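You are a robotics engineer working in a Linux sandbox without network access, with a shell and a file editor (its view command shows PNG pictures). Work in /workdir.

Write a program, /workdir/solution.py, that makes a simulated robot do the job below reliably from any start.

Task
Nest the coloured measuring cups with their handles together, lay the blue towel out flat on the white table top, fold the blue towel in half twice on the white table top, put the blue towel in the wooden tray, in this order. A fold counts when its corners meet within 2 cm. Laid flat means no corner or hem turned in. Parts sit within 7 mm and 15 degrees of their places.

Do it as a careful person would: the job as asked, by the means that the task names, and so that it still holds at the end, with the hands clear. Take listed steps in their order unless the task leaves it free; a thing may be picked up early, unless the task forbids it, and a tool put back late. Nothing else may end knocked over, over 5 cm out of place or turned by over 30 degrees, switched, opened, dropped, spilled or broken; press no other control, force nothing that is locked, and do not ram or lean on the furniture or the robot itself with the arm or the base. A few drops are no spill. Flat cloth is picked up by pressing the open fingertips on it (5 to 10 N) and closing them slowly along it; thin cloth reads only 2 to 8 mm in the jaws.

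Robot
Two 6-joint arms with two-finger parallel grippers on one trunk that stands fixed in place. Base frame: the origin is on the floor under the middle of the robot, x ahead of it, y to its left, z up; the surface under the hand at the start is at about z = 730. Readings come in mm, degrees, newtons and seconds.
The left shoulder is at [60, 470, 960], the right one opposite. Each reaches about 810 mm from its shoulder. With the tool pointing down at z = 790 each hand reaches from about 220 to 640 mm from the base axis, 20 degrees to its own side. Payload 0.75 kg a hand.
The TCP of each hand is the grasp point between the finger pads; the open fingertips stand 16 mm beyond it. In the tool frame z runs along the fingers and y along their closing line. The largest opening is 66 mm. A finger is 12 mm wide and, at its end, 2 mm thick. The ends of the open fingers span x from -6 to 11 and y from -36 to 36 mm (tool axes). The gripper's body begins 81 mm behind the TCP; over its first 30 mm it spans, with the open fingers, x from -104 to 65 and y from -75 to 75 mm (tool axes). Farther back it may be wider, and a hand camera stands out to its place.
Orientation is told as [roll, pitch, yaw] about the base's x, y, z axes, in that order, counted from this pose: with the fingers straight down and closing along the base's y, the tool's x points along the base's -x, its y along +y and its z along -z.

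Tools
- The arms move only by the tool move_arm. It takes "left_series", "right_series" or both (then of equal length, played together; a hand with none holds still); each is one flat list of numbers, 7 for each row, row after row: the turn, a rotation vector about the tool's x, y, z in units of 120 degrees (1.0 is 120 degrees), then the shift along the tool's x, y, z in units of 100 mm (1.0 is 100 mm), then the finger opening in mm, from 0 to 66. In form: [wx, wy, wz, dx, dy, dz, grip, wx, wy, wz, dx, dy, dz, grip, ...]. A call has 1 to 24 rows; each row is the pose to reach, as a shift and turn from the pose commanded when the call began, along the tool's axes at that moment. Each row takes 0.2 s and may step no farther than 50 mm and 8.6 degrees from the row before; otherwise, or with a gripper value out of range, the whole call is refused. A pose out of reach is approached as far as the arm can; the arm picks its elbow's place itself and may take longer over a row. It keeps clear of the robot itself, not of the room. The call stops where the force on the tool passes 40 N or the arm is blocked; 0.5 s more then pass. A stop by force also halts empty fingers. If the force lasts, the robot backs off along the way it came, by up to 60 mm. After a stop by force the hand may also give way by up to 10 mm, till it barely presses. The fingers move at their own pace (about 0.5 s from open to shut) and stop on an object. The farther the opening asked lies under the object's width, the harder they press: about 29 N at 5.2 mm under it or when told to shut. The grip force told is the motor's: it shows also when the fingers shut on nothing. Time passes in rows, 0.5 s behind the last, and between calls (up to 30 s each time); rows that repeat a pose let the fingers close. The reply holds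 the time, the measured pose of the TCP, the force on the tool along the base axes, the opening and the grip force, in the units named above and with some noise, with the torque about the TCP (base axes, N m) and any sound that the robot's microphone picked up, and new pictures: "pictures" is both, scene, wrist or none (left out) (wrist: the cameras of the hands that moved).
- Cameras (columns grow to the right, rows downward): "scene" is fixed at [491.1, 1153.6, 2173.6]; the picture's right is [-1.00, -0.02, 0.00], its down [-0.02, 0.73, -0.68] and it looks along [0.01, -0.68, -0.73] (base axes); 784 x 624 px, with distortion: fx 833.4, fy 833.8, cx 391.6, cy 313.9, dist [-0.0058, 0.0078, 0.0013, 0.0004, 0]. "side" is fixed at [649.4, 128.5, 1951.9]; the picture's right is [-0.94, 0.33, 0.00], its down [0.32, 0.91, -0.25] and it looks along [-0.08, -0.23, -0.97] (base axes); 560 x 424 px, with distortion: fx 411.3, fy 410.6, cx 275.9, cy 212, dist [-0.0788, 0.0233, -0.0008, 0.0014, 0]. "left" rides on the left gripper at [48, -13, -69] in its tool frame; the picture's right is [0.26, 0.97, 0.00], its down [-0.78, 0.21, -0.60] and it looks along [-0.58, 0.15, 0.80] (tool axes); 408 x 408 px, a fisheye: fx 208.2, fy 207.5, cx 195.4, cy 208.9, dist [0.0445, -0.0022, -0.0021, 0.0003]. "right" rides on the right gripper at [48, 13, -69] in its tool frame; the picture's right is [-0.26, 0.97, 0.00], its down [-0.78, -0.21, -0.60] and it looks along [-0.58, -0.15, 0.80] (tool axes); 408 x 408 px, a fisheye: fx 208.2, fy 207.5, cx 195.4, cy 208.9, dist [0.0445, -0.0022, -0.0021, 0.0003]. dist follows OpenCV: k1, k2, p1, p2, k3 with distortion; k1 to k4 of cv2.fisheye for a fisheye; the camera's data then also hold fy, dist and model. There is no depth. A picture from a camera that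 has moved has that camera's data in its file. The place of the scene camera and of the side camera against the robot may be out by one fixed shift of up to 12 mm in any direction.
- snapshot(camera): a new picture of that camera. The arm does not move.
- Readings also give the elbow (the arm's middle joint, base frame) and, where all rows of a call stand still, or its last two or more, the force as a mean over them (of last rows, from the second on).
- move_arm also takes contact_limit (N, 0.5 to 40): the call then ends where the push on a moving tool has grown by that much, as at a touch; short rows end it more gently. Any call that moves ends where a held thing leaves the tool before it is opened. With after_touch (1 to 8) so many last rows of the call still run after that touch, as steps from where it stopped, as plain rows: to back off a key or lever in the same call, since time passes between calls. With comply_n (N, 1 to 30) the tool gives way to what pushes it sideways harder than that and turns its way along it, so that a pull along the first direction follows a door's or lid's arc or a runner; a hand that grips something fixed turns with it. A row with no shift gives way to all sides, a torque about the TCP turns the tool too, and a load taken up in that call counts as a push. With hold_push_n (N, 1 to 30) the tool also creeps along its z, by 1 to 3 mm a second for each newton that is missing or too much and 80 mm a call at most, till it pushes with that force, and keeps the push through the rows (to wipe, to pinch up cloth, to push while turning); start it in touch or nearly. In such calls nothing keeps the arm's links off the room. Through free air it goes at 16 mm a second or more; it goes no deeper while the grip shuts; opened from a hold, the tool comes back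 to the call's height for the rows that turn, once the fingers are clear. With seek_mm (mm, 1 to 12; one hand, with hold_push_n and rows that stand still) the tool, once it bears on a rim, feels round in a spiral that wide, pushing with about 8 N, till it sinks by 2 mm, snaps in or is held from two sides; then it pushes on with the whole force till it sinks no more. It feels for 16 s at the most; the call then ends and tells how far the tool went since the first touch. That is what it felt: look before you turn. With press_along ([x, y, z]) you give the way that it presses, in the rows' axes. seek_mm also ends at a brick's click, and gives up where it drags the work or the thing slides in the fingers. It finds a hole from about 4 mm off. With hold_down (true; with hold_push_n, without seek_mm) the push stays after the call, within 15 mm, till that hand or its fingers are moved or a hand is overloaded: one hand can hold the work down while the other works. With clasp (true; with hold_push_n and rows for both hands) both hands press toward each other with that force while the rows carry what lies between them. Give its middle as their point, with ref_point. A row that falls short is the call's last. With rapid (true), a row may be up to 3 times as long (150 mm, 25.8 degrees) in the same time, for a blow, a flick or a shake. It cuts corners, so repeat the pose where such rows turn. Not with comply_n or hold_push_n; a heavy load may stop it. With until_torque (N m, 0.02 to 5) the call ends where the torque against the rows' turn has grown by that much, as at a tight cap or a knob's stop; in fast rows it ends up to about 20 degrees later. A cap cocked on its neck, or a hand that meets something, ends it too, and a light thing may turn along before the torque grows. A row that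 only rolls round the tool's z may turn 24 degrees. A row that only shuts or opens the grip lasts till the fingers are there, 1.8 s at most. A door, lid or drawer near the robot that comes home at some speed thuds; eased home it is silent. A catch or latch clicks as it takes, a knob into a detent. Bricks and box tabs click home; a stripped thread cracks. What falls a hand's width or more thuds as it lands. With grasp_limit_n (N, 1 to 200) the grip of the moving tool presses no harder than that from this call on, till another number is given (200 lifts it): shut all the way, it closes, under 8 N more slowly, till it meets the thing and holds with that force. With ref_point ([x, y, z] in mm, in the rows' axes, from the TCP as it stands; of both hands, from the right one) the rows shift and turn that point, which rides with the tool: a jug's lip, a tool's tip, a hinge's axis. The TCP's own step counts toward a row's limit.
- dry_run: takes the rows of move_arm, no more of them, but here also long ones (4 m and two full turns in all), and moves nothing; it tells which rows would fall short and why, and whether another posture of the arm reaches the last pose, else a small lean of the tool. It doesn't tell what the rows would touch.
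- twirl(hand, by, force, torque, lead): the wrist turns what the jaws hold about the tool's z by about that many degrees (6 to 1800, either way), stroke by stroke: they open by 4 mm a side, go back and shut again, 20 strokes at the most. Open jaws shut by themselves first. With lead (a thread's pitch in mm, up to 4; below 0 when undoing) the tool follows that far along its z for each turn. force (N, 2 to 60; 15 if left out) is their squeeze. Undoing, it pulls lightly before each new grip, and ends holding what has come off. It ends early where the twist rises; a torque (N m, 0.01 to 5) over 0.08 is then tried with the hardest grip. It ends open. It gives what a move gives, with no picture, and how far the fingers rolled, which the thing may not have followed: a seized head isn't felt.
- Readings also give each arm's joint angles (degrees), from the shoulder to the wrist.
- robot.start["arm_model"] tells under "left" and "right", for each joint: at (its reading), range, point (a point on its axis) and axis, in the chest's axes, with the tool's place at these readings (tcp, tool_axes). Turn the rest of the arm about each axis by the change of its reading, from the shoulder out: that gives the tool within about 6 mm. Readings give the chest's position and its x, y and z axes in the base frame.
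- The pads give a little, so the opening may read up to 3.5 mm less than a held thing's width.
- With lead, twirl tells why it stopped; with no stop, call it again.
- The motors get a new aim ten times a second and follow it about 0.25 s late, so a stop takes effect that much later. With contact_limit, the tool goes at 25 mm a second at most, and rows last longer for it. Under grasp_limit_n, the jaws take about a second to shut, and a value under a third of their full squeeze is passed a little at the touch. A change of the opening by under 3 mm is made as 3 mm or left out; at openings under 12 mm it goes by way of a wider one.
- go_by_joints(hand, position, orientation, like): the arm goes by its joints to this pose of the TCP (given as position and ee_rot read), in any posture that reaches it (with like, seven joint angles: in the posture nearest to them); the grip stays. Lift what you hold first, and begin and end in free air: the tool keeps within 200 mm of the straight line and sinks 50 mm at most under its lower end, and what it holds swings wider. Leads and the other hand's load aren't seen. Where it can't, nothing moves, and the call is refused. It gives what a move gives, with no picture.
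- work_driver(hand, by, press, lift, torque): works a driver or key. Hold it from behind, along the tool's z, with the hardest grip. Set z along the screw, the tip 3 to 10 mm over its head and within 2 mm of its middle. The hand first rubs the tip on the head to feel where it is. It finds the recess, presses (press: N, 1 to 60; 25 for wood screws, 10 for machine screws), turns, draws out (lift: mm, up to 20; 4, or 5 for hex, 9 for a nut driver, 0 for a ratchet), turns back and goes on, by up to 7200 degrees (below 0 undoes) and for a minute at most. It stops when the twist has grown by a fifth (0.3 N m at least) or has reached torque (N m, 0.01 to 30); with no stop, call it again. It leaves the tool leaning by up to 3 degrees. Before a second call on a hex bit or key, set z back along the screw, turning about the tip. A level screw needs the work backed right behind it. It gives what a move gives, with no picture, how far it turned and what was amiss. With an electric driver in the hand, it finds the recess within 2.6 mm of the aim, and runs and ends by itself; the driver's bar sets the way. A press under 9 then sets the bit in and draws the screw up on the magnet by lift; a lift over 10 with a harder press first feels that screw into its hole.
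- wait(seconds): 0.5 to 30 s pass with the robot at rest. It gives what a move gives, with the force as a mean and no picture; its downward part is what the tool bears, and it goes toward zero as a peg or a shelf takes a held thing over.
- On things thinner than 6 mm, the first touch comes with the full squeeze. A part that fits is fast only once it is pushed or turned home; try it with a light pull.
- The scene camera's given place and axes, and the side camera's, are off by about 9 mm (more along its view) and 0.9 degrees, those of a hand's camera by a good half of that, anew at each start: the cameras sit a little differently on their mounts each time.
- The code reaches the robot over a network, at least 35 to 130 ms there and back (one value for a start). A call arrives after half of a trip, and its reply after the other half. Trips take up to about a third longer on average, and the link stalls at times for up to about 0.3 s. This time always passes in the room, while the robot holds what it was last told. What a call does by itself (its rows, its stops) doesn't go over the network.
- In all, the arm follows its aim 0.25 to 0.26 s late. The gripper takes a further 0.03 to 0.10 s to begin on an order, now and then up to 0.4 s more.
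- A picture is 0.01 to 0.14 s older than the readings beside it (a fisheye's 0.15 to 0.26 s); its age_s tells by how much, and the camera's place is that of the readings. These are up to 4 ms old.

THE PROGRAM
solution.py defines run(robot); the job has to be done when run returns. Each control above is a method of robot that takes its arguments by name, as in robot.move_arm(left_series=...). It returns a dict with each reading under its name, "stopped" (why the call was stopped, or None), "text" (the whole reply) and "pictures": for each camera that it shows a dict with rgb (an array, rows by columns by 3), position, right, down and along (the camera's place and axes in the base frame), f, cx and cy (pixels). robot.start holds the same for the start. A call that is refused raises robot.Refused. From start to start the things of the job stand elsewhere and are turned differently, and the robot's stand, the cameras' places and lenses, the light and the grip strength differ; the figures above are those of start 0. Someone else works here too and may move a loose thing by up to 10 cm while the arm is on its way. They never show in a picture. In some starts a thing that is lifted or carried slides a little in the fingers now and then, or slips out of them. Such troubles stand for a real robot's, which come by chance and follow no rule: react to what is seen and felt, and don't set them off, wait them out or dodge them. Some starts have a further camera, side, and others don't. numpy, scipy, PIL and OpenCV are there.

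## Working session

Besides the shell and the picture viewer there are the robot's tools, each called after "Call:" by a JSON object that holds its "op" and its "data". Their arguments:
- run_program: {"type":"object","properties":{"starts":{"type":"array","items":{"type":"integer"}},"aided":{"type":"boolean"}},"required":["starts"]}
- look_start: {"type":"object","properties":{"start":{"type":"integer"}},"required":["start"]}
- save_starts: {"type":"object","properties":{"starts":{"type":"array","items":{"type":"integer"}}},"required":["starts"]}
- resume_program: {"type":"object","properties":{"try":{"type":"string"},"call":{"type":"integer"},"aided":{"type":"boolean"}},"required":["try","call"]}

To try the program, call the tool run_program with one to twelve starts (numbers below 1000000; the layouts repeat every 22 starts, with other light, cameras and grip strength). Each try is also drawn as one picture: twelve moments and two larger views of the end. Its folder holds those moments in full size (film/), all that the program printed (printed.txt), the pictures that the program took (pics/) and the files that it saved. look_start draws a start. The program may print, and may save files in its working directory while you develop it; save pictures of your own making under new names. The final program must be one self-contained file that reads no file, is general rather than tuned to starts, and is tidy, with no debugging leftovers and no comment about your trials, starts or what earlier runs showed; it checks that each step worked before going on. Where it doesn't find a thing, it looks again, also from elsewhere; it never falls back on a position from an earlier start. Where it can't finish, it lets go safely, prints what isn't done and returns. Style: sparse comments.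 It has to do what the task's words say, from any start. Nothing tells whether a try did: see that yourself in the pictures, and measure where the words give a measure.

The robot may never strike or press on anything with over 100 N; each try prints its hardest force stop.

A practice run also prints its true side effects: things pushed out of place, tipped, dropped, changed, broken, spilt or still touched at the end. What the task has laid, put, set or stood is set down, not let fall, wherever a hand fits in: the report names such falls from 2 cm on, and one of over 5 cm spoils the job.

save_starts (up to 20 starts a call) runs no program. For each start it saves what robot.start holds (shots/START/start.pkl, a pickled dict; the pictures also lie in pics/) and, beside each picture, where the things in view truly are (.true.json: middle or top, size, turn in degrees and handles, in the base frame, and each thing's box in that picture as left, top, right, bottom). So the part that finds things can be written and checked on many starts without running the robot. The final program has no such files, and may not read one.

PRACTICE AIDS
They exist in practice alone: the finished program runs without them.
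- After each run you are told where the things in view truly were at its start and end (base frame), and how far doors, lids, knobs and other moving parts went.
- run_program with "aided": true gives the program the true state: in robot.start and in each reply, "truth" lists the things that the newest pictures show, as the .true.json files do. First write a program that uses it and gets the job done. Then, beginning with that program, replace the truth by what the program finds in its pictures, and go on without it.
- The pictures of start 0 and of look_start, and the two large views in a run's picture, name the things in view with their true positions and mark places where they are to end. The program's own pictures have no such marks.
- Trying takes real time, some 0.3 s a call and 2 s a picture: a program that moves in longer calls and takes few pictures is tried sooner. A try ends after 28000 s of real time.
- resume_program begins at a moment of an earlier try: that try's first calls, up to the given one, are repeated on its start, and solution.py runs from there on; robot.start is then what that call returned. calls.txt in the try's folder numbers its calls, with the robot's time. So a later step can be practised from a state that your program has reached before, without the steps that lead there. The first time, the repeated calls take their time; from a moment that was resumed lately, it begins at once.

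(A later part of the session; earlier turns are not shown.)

View /workdir/tmp/m.png

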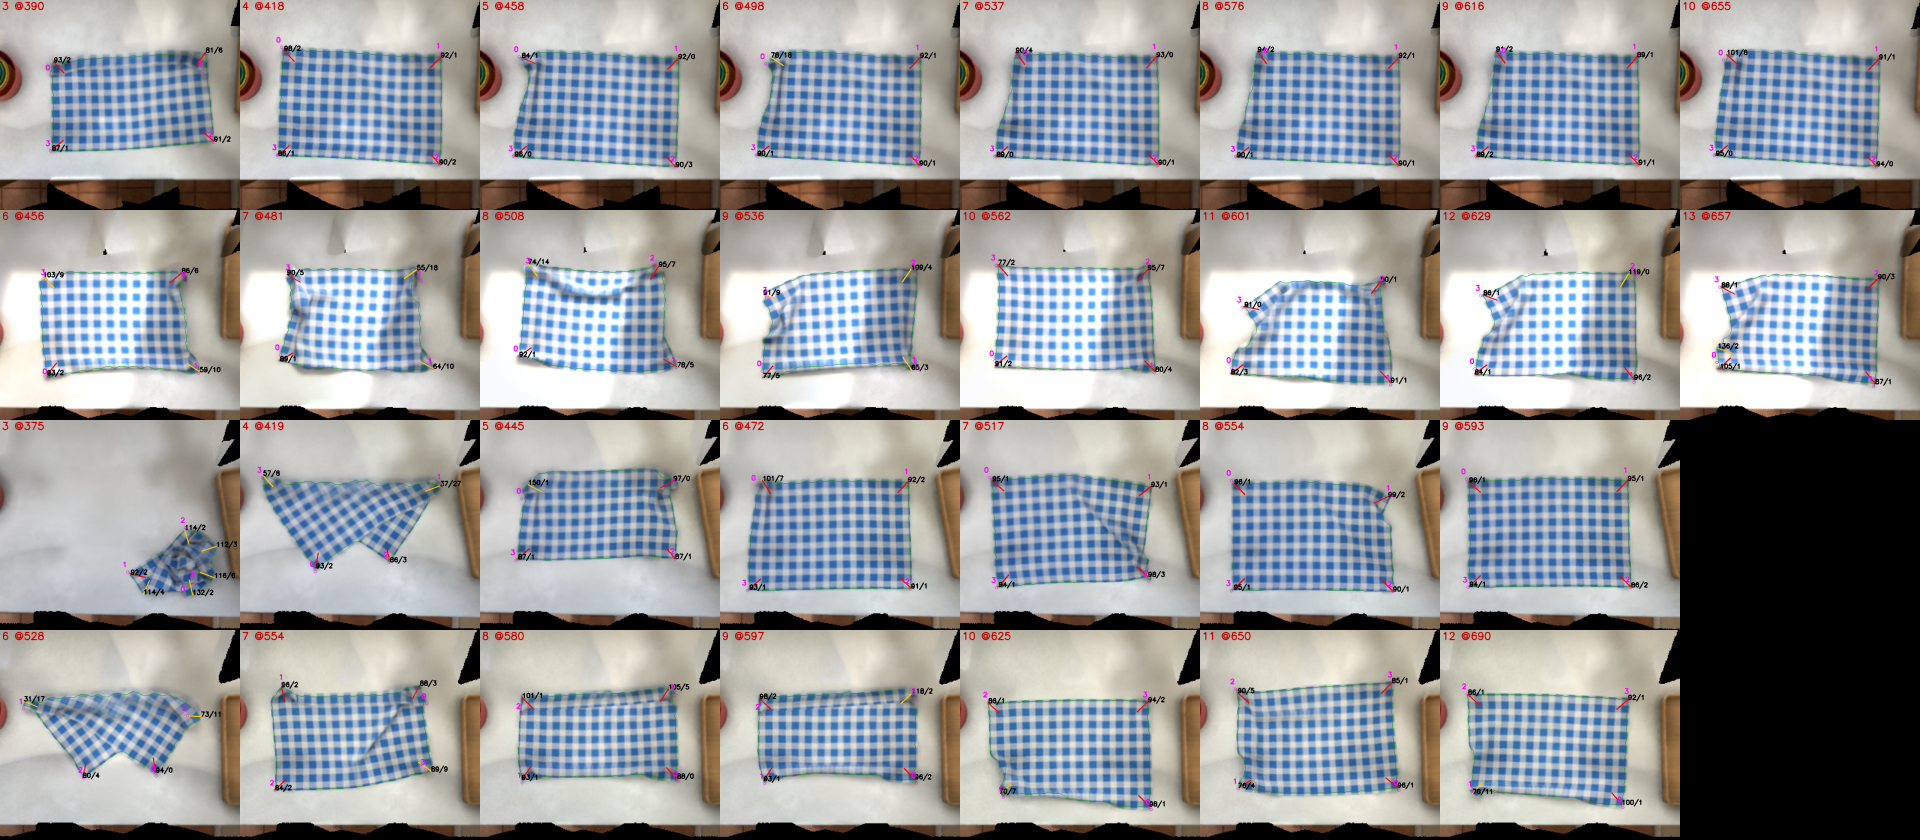

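```bash
cd /workdir && ls && wc -l src/*.py dev/*.py && cat src/p7_towel.py
```

```text
build.py
dev
pics
runs
shots
solution.py
src
src_044
start0
tmp
   151 src/p1_geom.py
   262 src/p2_arm.py
   313 src/p3_sight.py
   354 src/p4_cups.py
   176 src/p5_cloth.py
   114 src/p6_hands.py
   419 src/p7_towel.py
    30 dev/base0.py
    38 dev/cam0.py
    87 dev/cup0.py
   101 dev/devlib.py
    28 dev/e1.py
    18 dev/e10.py
    14 dev/e11.py
    23 dev/e12.py
    17 dev/e13.py
    19 dev/e14.py
    26 dev/e15.py
    18 dev/e16.py
    17 dev/e17.py
    17 dev/e18.py
    21 dev/e19.py
     8 dev/e2.py
    34 dev/e3.py
    26 dev/e4.py
    13 dev/e5.py
    18 dev/e6.py
    19 dev/e7.py
    16 dev/e8.py
    13 dev/e9.py
    80 dev/exp_base.py
     9 dev/full.py
    17 dev/k1.py
    28 dev/kin0.py
  1789 dev/lib.py
    16 dev/mont.py
   189 dev/oldlib.py
  4538 total


# ---------------------------------------------------------------- spreading, folding and stowing the towel

class Fold:
    """A fold made by pinching both ends of its crease, lifting, and laying the doubled towel down again."""

    def __init__(self, opening, push, turning, laying):
        self.opening, self.push, self.turning, self.laying = opening, push, turning, laying


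# Stations: distance from the place of the crease, height, roll of the hands.
FOLDS = [Fold(50, 5.0, (190, 230, 10), [(275, 225, 15), (255, 202, 15), (215, 190, 15), (185, 173, 15),
                                        (140, 140, 20), (70, 70, 25), (20, 10, 28)]),
         Fold(66, 4.0, (150, 155, 10), [(205, 150, 15), (185, 126, 15), (145, 113, 15), (115, 96, 18),
                                        (70, 62, 25), (20, 12, 28)])]
HANG = 262.0
CREASE = np.array([335.0, -76.0, TABLE])
SIZES = [(WIDTH - 3, LENGTH), (LENGTH / 2 - 3, WIDTH), (WIDTH / 2, LENGTH / 2 - 3)]


class Towel:
    def __init__(self, rig, cups):
        self.rig, self.cups = rig, cups
        self.sides = {rig.left: 1, rig.right: -1}
        self.tray = self.heights = self.near = None
        self.middle = -90.0
        self.laid = []
        self.misses = 0

    # What is where

    def look_at_tray(self):
        """Finds the tray and notes how high things stand on the table. Returns the pictures."""
        rig, arm, views = self.rig, self.rig.right, []
        arm.grip = OPEN
        place = at((450, -470), 0) if self.tray is None else self.tray[:3, 3]
        for aside in ((0, -70), (90, 0), (-90, 0), (0, 150)):
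            bring(rig, {arm: outstretched(arm, fingertips(at(place[:2] + aside, TABLE + 270), 90))})
            views += rig.look(arm)
            self.tray = find_tray(views)
            if self.tray is not None and norm((self.tray[:3, 3] - place)[:2]) < 45 + 100 * (len(views) > 1):
                break
        if self.tray is None:
            raise Trouble("the tray is not to be seen")
        outside = (np.abs(carry(inv(self.tray), MAP)[..., :2]) - np.array(TRAY[:2]) / 2).max(-1)
        self.heights = np.float32(np.where(outside > 0, 0, np.where(outside > -12, TRAY[2], TRAY_FLOOR)))
        for cup in self.cups:
            for point, radius in zip(*cup.footprint()):
                self.heights[norm((MAP - point)[..., :2]) < radius] = cup.foot + cup.height - TABLE
        lane = self.heights[:, np.abs(MAP[0, :, 0] - 520) < 30].any(1)
        ys = MAP[:, 0, 1]
        self.middle = (ys[lane & (ys < -90)].max(initial=-400) + ys[lane & (ys > -90)].min(initial=220)) / 2
        return views

    def scan(self):
        rig, views = self.rig, []
        for x, aside in ((335, 150), (490, 170)):
            for arm in rig.arms:
                arm.grip = OPEN
            bring(rig, {arm: outstretched(arm, fingertips(np.array([x, self.middle + 15 + side * aside, TABLE + 235]), -10 * side))
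                        for arm, side in self.sides.items()})
            views += rig.look(*rig.arms)
        self.near = near_edge(views) if self.near is None else self.near
        return Chart(views)

    def touches(self, T):
        points = carry(T, HAND)
        heights = on_map(cv2.dilate(self.heights, disc(7)), points[None])[0]
        return ((heights > TRAY_FLOOR) & (points[:, 2] < TABLE + heights + 8)).any()

    def pinch_pose(self, arm, point, yaw, slack=20, flips=(0,)):
        """The easiest pose for a pinch at point whose ridge runs about along yaw, or None."""
        options = []
        point = at(point, TABLE + min(TRAY_FLOOR, on_map(self.heights, point[None, None])[0, 0]))
        for twist in range(-slack, slack + 1, 10):
            for flip in flips:
                for lean in (0, 10, -10, 20, -20, 28, -28, 35, -35):
                    T = fingertips(point, yaw + twist + flip, lean)
                    if strain(arm, T) < 578 and clearance(T) > 0:
                        options.append((abs(lean) + abs(twist) + 0.1 * flip + 0.6 * max(0, strain(arm, T) - 550), T))
        for _, T in sorted(options, key=lambda option: option[0]):
            qs = [reach_for(arm, shifted(T, UP * h)) for h in (0, 80)]
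            if all(q is not None and arm.room(q) > 2 and q[4] > 12 for q in qs) and not self.touches(T):
                return T
        return None

    def bite(self, chart, corner):
        """The point nearest to the corner at which both fingertips are on the cloth; farther in after a miss."""
        inward = heading(corner.inward)
        across = np.cross(UP, inward) * (PINCH / 2 + 3)
        for inset in range(26 if corner.blunt > 8 else 34, 60, 3):
            point = corner.tip + inward * inset
            if on_map(chart.mask, np.array([[point - across, point + across]])).all():
                break
        return point + inward * 5 * (self.misses % 4)

    def pinch(self, poses, slides=None):
        rig, slides = self.rig, slides or {arm: 0 * UP for arm in poses}
        alight(rig, poses, PINCH)
        rub(rig, slides, 0, PRESS + 1.5 * (self.misses % 3))
        print('   shut', [(arm.name, tip_of(poses[arm]).round(), arm.width, round(tip_of(arm.tool())[2] - TABLE, 1), arm.offset) for arm in poses])  # DEBUG
        self.misses += 1
        if not all(arm.holds() for arm in poses):
            rub(rig, {arm: -by for arm, by in slides.items()}, PINCH)
            raise Trouble("a pinch missed the towel")
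        sweep(rig, [{arm: shifted(arm.wanted(), UP * h) for arm in poses} for h in (8, 25, 70)], 35)
        self.misses = 0

    def let_go(self):
        """Lays down whatever the hands still hold and lifts them clear."""
        rig = self.rig
        empty = [arm for arm in rig.arms if not arm.holds() and arm.wanted()[2, 3] < TABLE + 110]
        if empty:
            rig.fingers(empty, PINCH)
            rig.follow({arm: [outstretched(arm, shifted(arm.wanted(), UP * h)) for h in (20, 100)] for arm in empty})
        holding = [arm for arm in rig.arms if arm.holds()]
        if not holding:
            return
        if len(holding) == 1:
            park(rig, rig.left if holding[0] is rig.right else rig.right)
        paths = {}
        for arm in holding:
            tip = tip_of(arm.wanted())
            spot = at(tip[:2].clip((320, self.middle - 180), (560, self.middle + 180)), TABLE)
            heights = max(70, (tip[2] - TABLE) / 2), 70, 18
            paths[arm] = [outstretched(arm, fingertips(spot + UP * h, bearing(arm.wanted()[:3, 1]) - 90)) for h in heights]
        rig.follow(paths, step=25)
        rig.fingers(holding, PINCH)
        rig.follow({arm: [path[1], outstretched(arm, shifted(path[1], UP * 60))] for arm, path in paths.items()})

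    # Spreading

    def trail(self, chart):
        """Hangs the towel from the right hand and draws it out, so that its lowest corner trails behind."""
        rig, arm = self.rig, self.rig.right
        spots = [(self.bite(chart, corner), corner.inward) for corner in sorted(chart.corners, key=lambda c: -c.tip[1])]
        inside = MAP[cv2.erode(chart.mask, disc(20)) > 0][::60]
        spots += [(point, 45) for point in inside[norm(inside - arm.shoulder).argsort()]]
        grasp = next((T for T in (self.pinch_pose(arm, *spot, slack=60) for spot in spots) if T is not None), None)
        if grasp is None:
            return self.fetch(spots)
        park(rig, rig.left)
        self.pinch({arm: grasp})
        bring(rig, {arm: outstretched(arm, fingertips(np.array([380, -120, TABLE + 300]), 20, 20, 50))})
        stations = [((360, 90, 535), 60, 80), ((358, 70, 490), 65, 74), ((355, -20, 415), 75, 62),
                    ((350, -210, 265), 90, 42), ((340, -400, 110), 90, 25)]
        stations = [{arm: fingertips(np.array(point) + UP * TABLE, yaw, lean)} for point, yaw, lean in stations]
        sweep(rig, stations[:1], 30)
        rig.note(rig.robot.wait(seconds=1.0))
        sweep(rig, stations[1:])
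        return None

    def fetch(self, spots):
        """Draws a towel that the right hand cannot reach to the middle."""
        arm = self.rig.left
        grasp = next((T for T in (self.pinch_pose(arm, *spot, slack=90) for spot in spots) if T is not None), None)
        if grasp is None:
            raise Trouble("the towel is out of reach")
        self.pinch({arm: grasp})
        sweep(self.rig, [{arm: outstretched(arm, fingertips(np.array([380, -60, TABLE + h]), -45))} for h in (250, 120)])

    def double_over(self, chart):
        """Lays the towel out doubled along a diagonal, which bares all four corners."""
        rig, left, right = self.rig, self.rig.left, self.rig.right
        self.trail(chart)
        if not right.holds():
            return self.let_go()
        left.grip = OPEN
        bring(rig, {left: outstretched(left, fingertips(np.array([330, -10, TABLE + 220]), 0))})
        chart = Chart(rig.look(left))
        self.last = chart  # DEBUG
        corner = max(chart.corners, key=lambda c: c.tip[1], default=None)
        if corner is None:
            raise Trouble("the towel's lowest corner is not to be seen")
        grasp = self.pinch_pose(left, self.bite(chart, corner), corner.inward, slack=40)
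        print('   trailed', corner.tip, round(corner.angle), round(corner.blunt), round(corner.inward))  # DEBUG
        if grasp is None:
            raise Trouble("the towel's lowest corner is out of reach")
        width = min(norm(tip_of(grasp) - tip_of(right.tool())), 410)
        self.pinch({left: grasp})

        def pair(x, height, width):
            return {arm: outstretched(arm, fingertips(np.array([x, self.middle + side * width / 2, TABLE + height]), -90 * side, 10))
                    for arm, side in self.sides.items()}

        sweep(rig, [pair(340, 240, width)], 25)
        width = tauten(rig, lambda width: pair(330, 320, width), width, 455, 18)
        self.lay_away(lambda x, height: pair(x, height, width), 235 if width > 385 else HANG)
        return None

    def lay_away(self, pair, hang):
        """Lays hanging cloth down from the table's near edge on. pair gives the hands' poses for an x and a height."""
        rig, start, end = self.rig, max(self.near - 20, 225), max(self.near, 225) + 55 + hang
        sweep(rig, [pair(start, 1.25 * hang)], 30)
        sweep(rig, [pair(start + x, height) for x, height in draping(hang, end - start)])
        rig.fingers(rig.arms, PINCH)
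        rig.follow({arm: [pair(end, height)[arm] for height in (50, 120)] for arm in rig.arms})

    def hems(self, chart):
        """Pairs of corners joined by a long hem that lies on top, the left one first, with the side the cloth is on."""
        found = []
        for a in chart.corners:
            for b in chart.corners:
                if 335 < norm(b.tip - a.tip) < 455 and abs((b.tip - a.tip)[1]) > 200:
                    score, beyond = chart.hem(a.tip, b.tip), b.tip[1] < a.tip[1]
                    print('   hem', a.tip[:2], b.tip[:2], round(score, 2), a.square, b.square)  # DEBUG
                    if score > 0.6:
                        found.append((score, (a, b) if beyond else (b, a), beyond))
        return found

    @staticmethod
    def crease_lean(arm, point, yaw):
        return next((lean for lean in range(20, 36, 2) if strain(arm, fingertips(point, yaw, lean)) < 556), 36)

    def crease_pose(self, arm, point, yaw):
        return fingertips(point, yaw, self.crease_lean(arm, point, yaw))

    def site(self):
        """The middle of the place for the flat towel, and the bearing of its short sides."""
        free = cv2.distanceTransform(np.uint8(self.heights == 0), cv2.DIST_L2, 5) * CELL
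        s, t = np.meshgrid(np.linspace(-WIDTH / 2, WIDTH / 2 + 60, 12), [-LENGTH / 2, LENGTH / 2])
        best = -math.inf, None
        for angle in (-12, -8, -4, 0):
            d, n = heading(angle), heading(angle + 90)
            for x in range(390, 461, 10):
                for y in range(-120, -29, 5):
                    middle = np.array([x, y, TABLE])
                    sides = middle + s[..., None] * d + t[..., None] * n
                    ends = {arm: self.crease_pose(arm, middle - side * 126 * d, angle) for arm, side in self.sides.items()}
                    reach = max(strain(arm, T) for arm, T in ends.items())
                    start = norm((middle + 229 * d + 195 * n - self.rig.left.shoulder)[:2])
                    margins = np.array([on_map(free, sides).min(), sides[..., 0].min() - self.near + 15, 590 - reach,
                                        2 * (745 - start), 20 + 2 * clearance(ends[self.rig.left])])
                    best = max(best, (-np.exp(-margins / 10).sum(), (middle, angle)), key=lambda option: option[0])
        return best[1]

    def lay(self, chart, corners, away):
        """Lifts the towel by two corners and draws it down onto the table, toward the robot or away from it."""
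        rig = self.rig
        hem = corners[1].tip - corners[0].tip
        poses, slides = {}, {}
        for (arm, side), corner in zip(self.sides.items(), corners):
            poses[arm] = self.pinch_pose(arm, self.bite(chart, corner), corner.inward, 30 if away else 10, (0, 180) if away else (0,))
            if poses[arm] is None:
                return False
            askew = abs(wrap(corner.inward - bearing(side * hem)))
            slides[arm] = heading(corner.inward) * min(22, askew / 2)
        self.pinch(poses, slides)
        middle, angle = (np.array([400, self.middle, TABLE]), 0) if away else self.site()
        d, n = heading(angle), heading(angle + 90)
        slack = min(max(LENGTH - norm(hem), 0), 50 if all(corner.square for corner in corners) else 10)
        width = norm(tip_of(rig.left.wanted()) - tip_of(rig.right.wanted())) + slack
        yaws = {arm: side * np.clip(side * (yaw_at(arm, poses[arm]) + wrap(angle - 90 - bearing(hem))), -170, 70)
                for arm, side in self.sides.items()}
        print('   lay', 'away' if away else 'final', middle, angle, round(width), [round(y) for y in yaws.values()])  # DEBUG

        def pair(s, height, width):
            return {arm: outstretched(arm, fingertips(middle + s * d + side * width / 2 * n + UP * height, yaws[arm]))
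                    for arm, side in self.sides.items()}

        self.laid.append(away)
        sweep(rig, [pair(-30, 200, width - 10)], 30)
        width = tauten(rig, lambda width: pair(0 if away else 60, 320, width), width - 10, width + 30, 9)
        if away:
            self.lay_away(lambda x, height: pair(x - middle[0], height, width), HANG)
            return True
        start = next(s for s in range(290, 0, -10) if norm((middle + s * d + width / 2 * n - rig.left.shoulder)[:2]) < 740)
        sweep(rig, [pair(start, 1.2 * HANG, width)], 30)
        rig.note(rig.robot.wait(seconds=0.7))
        sweep(rig, [pair(start - s, height, width) for s, height in draping(HANG, start + 105)])
        for arm in rig.arms:
            arm.trim()
        sweep(rig, [pair(-103, 12, width), pair(-105, 3, width)], 6)
        print('      start', start, [(arm.tool() - arm.wanted())[:3, 3] for arm in rig.arms])  # DEBUG
        rub(rig, {arm: -25 * heading(yaws[arm]) for arm in rig.arms}, 55, 4)
        rise(rig, rig.arms)
        return True

    def spread(self, chart):
        """Takes one step toward a flat towel. Corners that hung free in one lay are clean for the next."""
        share = chart.area / LENGTH / WIDTH
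        if len(self.laid) < 7 and share > 0.5:
            options = []
            for score, corners, beyond in self.hems(chart):
                clean = beyond and share > 0.7 and all(corner.square for corner in corners)
                if clean and self.laid[-3:] != [False] * 3:
                    options.append((score + 1, corners, False))
                else:
                    options.append((score + 0.2 * (not beyond), corners, True))
            for _, corners, away in sorted(options, key=lambda option: -option[0]):
                if self.lay(chart, corners, away):
                    return
        self.laid = []
        self.double_over(chart)

    def close_up(self, arm, corner):
        """A pose from which the hand's camera sees the corner from near by."""
        for yaw in np.array([0, -45, 45, -90, 90, -135, 135]) * self.sides[arm]:
            T = outstretched(arm, fingertips(corner - 45 * heading(yaw) + UP * 55, yaw))
            if clearance(T) > 0 and not self.touches(T) and reach_for(arm, T) is not None:
                return T
        return outstretched(arm, fingertips(corner + UP * 135, 0))

    def corner_views(self, box):
        rig, views = self.rig, []
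        for corners in ((box[3], box[2]), (box[0], box[1])):
            poses = {arm: self.close_up(arm, corner) for arm, corner in zip(rig.arms, corners)}
            bring(rig, {arm: shifted(T, UP * 60) for arm, T in poses.items()})
            rig.follow({arm: [T] for arm, T in poses.items()})
            views += rig.look(*rig.arms)
            rig.follow({arm: [shifted(T, UP * 60)] for arm, T in poses.items()})
        return views

    # Folding

    def fold(self, box, fold):
        """Halves the towel; box holds its corners anticlockwise from the near left one."""
        rig = self.rig
        near, far = (box[0] + box[1]) / 2, (box[2] + box[3]) / 2
        middle, across, width = (near + far) / 2, bearing(near - far), norm(near - far) - 38
        leans = {arm: self.crease_lean(arm, middle + side * width / 2 * heading(across), across + 180)
                 for arm, side in self.sides.items()}

        def bar(centre, height, across, roll, leans):
            return {arm: tilted(fingertips(centre + side * width / 2 * heading(across) + UP * height,
                                           across + 90 + 90 * side, side * leans[arm]), roll, across - 90)
                    for arm, side in self.sides.items()}

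        print('   fold', middle, round(across), round(width), leans.values())  # DEBUG
        alight(rig, bar(middle, 0, across, 0, leans), fold.opening)
        still = {arm: 0 * UP for arm in rig.arms}
        rub(rig, still, 0, fold.push)
        print('   shut', [(arm.width, arm.squeeze) for arm in rig.arms])  # DEBUG
        if not all(arm.holds() and arm.width < 8 for arm in rig.arms):
            rub(rig, still, fold.opening, fold.push)
            raise Trouble("the crease did not come up between the fingers")
        d, easy = heading(-8), {rig.left: 10, rig.right: 5}
        s, height, roll = fold.turning
        stations = [bar(middle, h, across, 0, leans) for h in (10, 40, height - 12)]
        stations.append(bar(CREASE + s * d, height, 125, roll, {rig.left: 25, rig.right: 15}))
        stations += [bar(CREASE + s * d, height, 82, roll, easy) for s, height, roll in fold.laying]
        stations = [{arm: outstretched(arm, T) for arm, T in station.items()} for station in stations]
        sweep(rig, stations[:5])
        sweep(rig, stations[5:], 15)
        rig.fingers(rig.arms, 24)
        rig.follow({arm: [shifted(T, -17 * d + UP * 15), outstretched(arm, shifted(T, -28 * d + UP * 70))]
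                    for arm, T in stations[-1].items()}, step=15)

    # Stowing

    def stow(self, box):
        """Takes the folded towel by the corner where its four tips meet and lays it into the tray."""
        rig, arm = self.rig, self.rig.right
        corner = box[2]
        inward = bearing(unit(box[1] - corner) + unit(box[3] - corner))
        park(rig, rig.left)
        self.look_at_tray()
        pin, yaw = corner + 40 * heading(inward), inward - 90
        alight(rig, {arm: scooping(pin, inward, yaw, 60)}, 60)
        openings = steps(60, 0)
        stroke(rig, {arm: [shifted(scooping(pin, inward, yaw, opening), UP * 2) for opening in openings]}, openings, 5)
        print('   scooped', arm.width, arm.squeeze)  # DEBUG

        def way(*stations):
            return [{arm: outstretched(arm, tilted(fingertips(point, yaw), roll, yaw + 90))} for point, yaw, roll in stations]

        d = heading(inward)
        sweep(rig, way((pin + UP * 12, yaw, 18), (pin + 15 * d + UP * 65, yaw, 8)))
        rig.look(arm)  # DEBUG
        along = yaw_of(self.tray) + (34 if self.tray[0, 3] > 420 else 214)
        n, centre, turned = heading(along), self.tray[:3, 3], along + 11 - 90
        sweep(rig, way((pin + 60 * d + UP * 170, yaw, 0), (pin + 70 * d + UP * 265, yaw, 0),
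                       (centre + 145 * n + UP * 275, turned, 0)), 25)
        sweep(rig, way(*[(centre + s * n + UP * height, turned, roll) for s, height, roll in (
            (145, 240, 0), (130, 221, 5), (95, 207, 10), (45, 172, 15), (-25, 98, 18), (-85, 22, 22))]), 15)
        pin = centre - 91 * n
        rig.move(arm, *[shifted(scooping(pin, along + 11, turned, 0), UP * h) for h in (8, 4, 2)])
        openings = steps(6, 48)
        stroke(rig, {arm: [shifted(scooping(pin, along + 11, turned, opening), UP * 2) for opening in openings]}, openings, 2)
        rise(rig, [arm])

    def stowed(self):
        """Tells whether the towel lies folded within the tray, and returns what is seen of it."""
        chart = Chart(self.look_at_tray(), TABLE + TRAY_FLOOR + 3)
        self.last = chart  # DEBUG
        if not chart.whole:
            return False, chart
        inside = np.abs(carry(inv(self.tray), chart.outline)[:, :2]).max(0) < np.array(TRAY[:2]) / 2 - 5
        size = np.sort(cv2.minAreaRect(np.float32(chart.outline[:, :2]))[1])
        print('   stowed', inside, size, round(chart.area))  # DEBUG
        return inside.all() and np.abs(size - SIZES[2]).max() < 25, chart

    def finish(self):
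        folds = None
        self.look_at_tray()
        for _ in range(24):
            try:
                chart = self.scan()
                self.last = chart  # DEBUG
                if not chart.found:
                    folds, chart = None, self.stowed()[1]
                if not chart.found:
                    raise Trouble("the towel is not to be seen")
                stages = [0] if folds is None else range(folds, min(folds + 2, 3))
                folds = next((stage for stage in stages if chart.measures(*SIZES[stage])), None)
                print('state', folds, round(chart.area / LENGTH / WIDTH, 2), self.rig.robot.t, len(self.rig.robot.log) - 1 + self.rig.robot.base, truth_of(self.rig.robot))  # DEBUG
                if folds is None:
                    self.spread(chart)
                elif folds < 2:
                    self.fold(chart.box, FOLDS[folds])
                else:
                    self.stow(chart.box)
                    if self.stowed()[0]:
                        return
            except Trouble as trouble:
                print(trouble)
                self.let_go()
        raise Trouble("the towel is not folded in the tray")
```

```bash
cd /workdir && cat src/p6_hands.py
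```

```text
# ---------------------------------------------------------------- handling cloth

PINCH = 50.0
PRESS = 5.0


def fingertips(point, yaw, lean=0.0, toward=None):
    """The tool's pose that has the ends of its fingers at point."""
    return hand_pose(point + UP * 6 * abs(math.sin(math.radians(lean))), yaw, lean, toward) @ pose((-PAD, 0, -TIP))


def tip_of(T):
    return carry(T, (PAD, 0, TIP))


def yaw_at(arm, T):
    """The hand's yaw, counted the way its wrist has turned to it."""
    azimuth = bearing(T[:3, 3] - arm.shoulder)
    return azimuth + wrap(bearing(T[:3, 1]) - 90 - azimuth)


def tilted(T, angle, toward):
    """Turns the tool about its fingertips so that they point more toward the given bearing."""
    return pose(tip_of(T), turn(angle * heading(toward - 90))) @ pose(-tip_of(T)) @ T


def outstretched(arm, T):
    """Leans the tool away from the shoulder as far as the reach demands."""
    toward = bearing(tip_of(T) - arm.shoulder)
    for angle in range(max(0, int(tip_of(T)[2] - arm.shoulder[2]) // 6), 112, 2):
        if strain(arm, tilted(T, angle, toward)) < 563:
            break
    return tilted(T, angle, toward)


def scooping(pin, inward, yaw, opening):
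    """One fingertip on the folded towel at pin, the other on the table outside its corner."""
    opening = max(opening, 6)
    roll = min(24, math.degrees(math.asin(min(1, 6 / opening))))
    between = -math.cos(math.radians(roll)) * heading(inward) + math.sin(math.radians(roll)) * UP
    return tilted(fingertips(pin + between * opening / 2, yaw), roll, inward)


def stroke(rig, paths, openings, push):
    """Presses the fingertips down while they slide through the poses and the openings."""
    aims, grips = {}, {}
    for arm, path in paths.items():
        goals = [arm.goal]
        for T in path:
            goals.append(arm.solve(T, goals[-1]))
            if goals[-1] is None:
                raise Trouble(f"the {arm.name} hand cannot reach {T[:3, 3].round()}")
        aims[arm] = arm.aims(goals[:1], push / 2) + arm.aims(goals[:1] * 2 + goals[1:], push)
        grips[arm] = np.r_[[arm.grip] * 3, openings]
    rig.send(aims, grips, landed=True)


def steps(start, end):
    """Openings from start to end, in steps that the gripper makes properly."""
    return np.linspace(start, end, int(abs(end - start) / 4.9) + 1)[1:]


def rub(rig, slides, opening, push=PRESS):
    """Opens or shuts the fingers along the cloth while each hand slides by the given amount."""
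    openings = steps(next(iter(slides)).grip, opening)
    shares = np.arange(1, len(openings) + 1) / len(openings)
    stroke(rig, {arm: [shifted(arm.wanted(), by * s) for s in shares] for arm, by in slides.items()}, openings, push)


def alight(rig, poses, opening):
    """Comes down from above until the fingertips just touch."""
    for arm in poses:
        arm.grip = opening
    bring(rig, {arm: shifted(T, UP * 80) for arm, T in poses.items()})
    rig.follow({arm: [shifted(T, UP * h) for h in (55, 38)] for arm, T in poses.items()})
    rig.lower(poses, [20, 10, 2], step=4.6)


def bring(rig, poses):
    goals = {arm: reach_for(arm, T) for arm, T in poses.items()}
    if any(q is None for q in goals.values()):
        raise Trouble("a place is out of reach")
    rig.travel(goals)


def rise(rig, arms, height=70.0):
    rig.follow({arm: [shifted(arm.wanted(), UP * h) for h in (8, 25, height)] for arm in arms})


def sweep(rig, stations, step=20.0):
    """Takes the hands through a list of stations, each a pose per arm, and checks that they still hold."""
    rig.follow({arm: [station[arm] for station in stations] for arm in stations[0]}, step=step)
    if not all(arm.holds() for arm in stations[0]):
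        raise Trouble("the towel slipped")


def tauten(rig, pair, width, limit, step):
    """Draws the hands apart until the cloth holds them back. pair gives their poses for a width."""
    while True:
        sweep(rig, [pair(width)], 30)
        span = norm(tip_of(rig.left.tool()) - tip_of(rig.right.tool()))
        print('      span', round(width), round(width - span, 1), rig.left.force[1], rig.right.force[1])  # DEBUG
        if width - span > 8 or width >= limit:
            return min(width, span + 5)
        width += step


def draping(hang, run):
    """Distances and heights along which hanging cloth is laid so that its lower end trails all the time."""
    heights = np.array([1.13, 1.03, 0.97, 0.915, 0.75, 0.5, 0.26, 0.1]) * hang
    trailing = np.array([0, 0, 0.12, 0.2, 0.445, 0.725, 0.91, 0.98]) * hang
    return list(zip(trailing + np.array([0, 0.2, 0.4, 0.6, 0.7, 0.8, 0.9, 0.95]) * (run - hang), heights))
```

```bash
cd /workdir && cat src/p5_cloth.py
```

```text
# ---------------------------------------------------------------- seeing the towel and the tray

LENGTH, WIDTH = 430.0, 292.0
TRAY = 290.0, 230.0, 30.0
TRAY_FLOOR = 6.0
MAP = np.stack(np.meshgrid(np.arange(130, 800, CELL), np.arange(-740, 360, CELL), [TABLE]), -1)[:, :, 0]


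def disc(radius):
    return cv2.getStructuringElement(cv2.MORPH_ELLIPSE, (2 * round(radius / CELL) + 1,) * 2)


def on_map(image, points):
    return sample(image, (np.asarray(points)[..., :2] - MAP[0, 0, :2]) / CELL)


def unblocked(view):
    """From 0 on the fingers, the lens's rim and other dark things to 1 well clear of them."""
    free = np.uint8(~cv2.morphologyEx(np.uint8(view.dark), cv2.MORPH_OPEN, np.ones((5, 5))).astype(bool))
    for side in (-1, 1):
        uv = view.pixels(carry(inv(view.arm.mount), finger_points(view.opening, side)))
        cv2.fillConvexPoly(free, cv2.convexHull(np.int32(uv)), 0)
    free[[0, -1]] = free[:, [0, -1]] = 0
    return ((cv2.distanceTransform(free, cv2.DIST_L2, 3) - 5) / 12).clip(0, 1)


def blueness(view):
    r, g, b = cv2.split(view.image)
    return np.minimum(b - r, 3.5 * np.minimum(g - r, b - g)) / (b + r + 0.1)


def woodness(view):
    return np.float32((view.hue > 14) & (view.hue < 48) & (view.saturation > 0.27))


def mosaic(views, measure, level):
    """Lays a measure of the pictures out on MAP, favouring near views. Also tells which cells were seen."""
    points = MAP + UP * (level - TABLE)
    total = weight = 0
    for view in views:
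        uv = view.project(points)
        share = sample(unblocked(view), uv) * np.float32(300 / norm(points - view.pose[:3, 3])) ** 8
        total, weight = total + share * sample(measure(view), uv), weight + share
    return total / (weight + 1e-9), weight > 1e-4


def largest_patch(mask):
    count, labels, stats, _ = cv2.connectedComponentsWithStats(np.uint8(mask))
    if count < 2:
        return np.zeros(mask.shape, np.uint8)
    return np.uint8(binary_fill_holes(labels == 1 + stats[1:, cv2.CC_STAT_AREA].argmax()))


def outline_of(mask):
    """The mask's edge as points CELL apart, anticlockwise from above."""
    contour = max(cv2.findContours(mask, cv2.RETR_EXTERNAL, cv2.CHAIN_APPROX_NONE)[0], key=len)[::-1, 0]
    points = MAP[contour[:, 1], contour[:, 0]]
    points = (points + np.roll(points, 1, 0) + np.roll(points, -1, 0)) / 3
    run = np.r_[0, norm(np.diff(points, axis=0)).cumsum()]
    return np.stack([np.interp(np.arange(0, run[-1], CELL), run, p) for p in points.T], 1)


def line_through(points):
    """A point and a direction, running from the first of the points to the last."""
    dx, dy, x, y = cv2.fitLine(np.float32(points[:, :2]), cv2.DIST_HUBER, 2, 0.01, 0.01)[:, 0]
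    along = np.array([dx, dy, 0.0])
    return np.array([x, y, TABLE]), along * (1 if along @ (points[-1] - points[0]) > 0 else -1)


def crossing(first, second):
    (p, u), (q, v) = first, second
    return p + u * np.cross(q - p, v)[2] / (np.cross(u, v)[2] + 1e-9)


class Corner:
    """A place where the outline turns; blunt is how much of its apex is missing."""

    def __init__(self, points):
        middle = len(points) // 2
        before, after = line_through(points[:middle - 5]), line_through(points[middle + 6:])
        self.angle = 180 - (bearing(after[1]) - bearing(before[1]) + 90) % 360 + 90
        self.inward = bearing(after[1]) + self.angle / 2
        self.apex = crossing(before, after) if self.angle > 20 else points[middle]
        self.blunt = norm(points - self.apex).min()
        self.tip = self.apex + heading(self.inward) * max(0, self.blunt - 5)
        self.square = abs(self.angle - 90) < 16 and self.blunt < 8


class Chart:
    """The towel as seen from above."""

    def __init__(self, views, level=TABLE + 1):
        self.shade, seen = mosaic(views, blueness, level)
        strongest = cv2.dilate(self.shade, disc(7))
        blue = (self.shade > 0.07) & (self.shade > 0.4 * strongest) & (cv2.dilate(strongest, disc(20)) > 0.22)
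        self.mask = largest_patch(cv2.morphologyEx(np.uint8(blue), cv2.MORPH_CLOSE, disc(24)))
        self.area = self.mask.sum() * CELL**2
        self.found = self.area > 2500
        self.corners, self.whole = [], False
        if not self.found:
            return
        self.middle = MAP[self.mask > 0].mean(0)
        self.outline = points = outline_of(self.mask)
        unseen = on_map(cv2.dilate(np.uint8(~seen), disc(12)), points[None])[0] > 0
        self.whole = not unseen.any()
        back, on = unit(points - np.roll(points, 20, 0)), unit(np.roll(points, -20, 0) - points)
        turning = np.degrees(np.arctan2(np.cross(back, on)[:, 2], (back * on).sum(1)))
        for k in np.flatnonzero((turning > 42) & (turning == maximum_filter1d(turning, 41, mode="wrap"))):
            near = np.arange(k - 28, k + 29) % len(points)
            if not unseen[near[15:-15]].any():
                self.corners.append(Corner(points[near]))

    def hem(self, start, end):
        """From 0 to 1, how well the checks to the left of this line run along it."""
        along = unit(end - start)
        s, t = np.meshgrid(np.arange(30, norm(end - start) - 30, CELL), np.arange(8, 62, CELL))
        points = start + s[..., None] * along + t[..., None] * np.cross(UP, along)
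        strip, cloth = on_map(self.shade, points), on_map(self.mask, points)
        size = 27, 27
        level = cv2.blur(strip, size)
        stripes = sum(cv2.blur((cv2.blur(strip, way) - level) ** 2, size) for way in ((27, 1), (1, 27)))
        return float((cloth * stripes / (cv2.blur((strip - level) ** 2, size) + 1e-4)).mean())

    def rectangle(self):
        """The four corners of straight lines fitted to the outline, and how far the outline strays from these."""
        box = np.array([at(p, TABLE) for p in cv2.boxPoints(cv2.minAreaRect(np.float32(self.outline[:, :2])))])
        box = box if np.cross(box[1] - box[0], box[2] - box[1])[2] > 0 else box[::-1]
        points = self.outline
        for _ in range(2):
            ways = unit(np.roll(box, -1, 0) - box)
            depths = np.cross(ways, points[:, None] - box)[..., 2]
            sides = [points[depths.argmin(1) == k] for k in range(4)]
            if min(map(len, sides)) < 10:
                return box, math.inf
            lines = [line_through(side[(side @ way).argsort()]) for side, way in zip(sides, ways)]
            box = np.array([crossing(lines[k - 1], lines[k]) for k in range(4)])
        return box, float(np.abs(depths.min(1)).max())

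    def measures(self, across, along):
        """Tells whether the towel is a clean rectangle of about this size, along being its extent from left to right."""
        if not self.whole:
            return False
        box, stray = self.rectangle()
        box = np.roll(box, -(box[:, 1] - box[:, 0]).argmax(), 0)
        sides = norm(np.roll(box, -1, 0) - box)
        print('   box', sides, round(stray, 1), [round(self.hem(box[k - 1], box[k]), 2) for k in range(4)] if stray < 99 else '')  # DEBUG
        self.box = box
        return stray < 9 and np.abs(sides - [along, across] * 2).max() < 11


def find_tray(views):
    """The tray's pose, with x along it, or None."""
    wood, seen = mosaic(views, woodness, TABLE + TRAY[2])
    wood = np.float32(np.where(seen, wood, 0.5))
    x, y = np.meshgrid(*[np.arange(-200, 201, CELL)] * 2)
    best = 0.62, None
    for yaw in range(-90, 90, 3):
        along, across = heading(yaw), heading(yaw + 90)
        outside = np.maximum(np.abs(x * along[0] + y * along[1]) - TRAY[0] / 2, np.abs(x * across[0] + y * across[1]) - TRAY[1] / 2)
        inner, rim, ring = outside < -20, (outside >= -20) & (outside < 0), (outside >= 0) & (outside < 16)
        scores = cv2.filter2D(wood, -1, np.float32(0.2 * inner / inner.sum() + 0.8 * rim / rim.sum() - ring / ring.sum()))
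        cell = np.unravel_index(scores.argmax(), scores.shape)
        if scores[cell] > best[0]:
            best = scores[cell], standing(*MAP[cell][:2], yaw, TABLE + TRAY_FLOOR)
    print('   tray', round(float(best[0]), 2), None if best[1] is None else (best[1][:2, 3], round(yaw_of(best[1]))))  # DEBUG
    return best[1]


def near_edge(views):
    """The x from which on the table is there."""
    top, _ = mosaic(views, lambda view: np.float32((view.saturation < 0.2) | (blueness(view) > 0.07)), TABLE)
    rows = np.abs(MAP[:, 0, 1] + 100) < 200
    gaps = MAP[0, (top[rows].mean(0) < 0.7) & (MAP[0, :, 0] < 330), 0]
    return gaps.max(initial=MAP[0, 0, 0])
```

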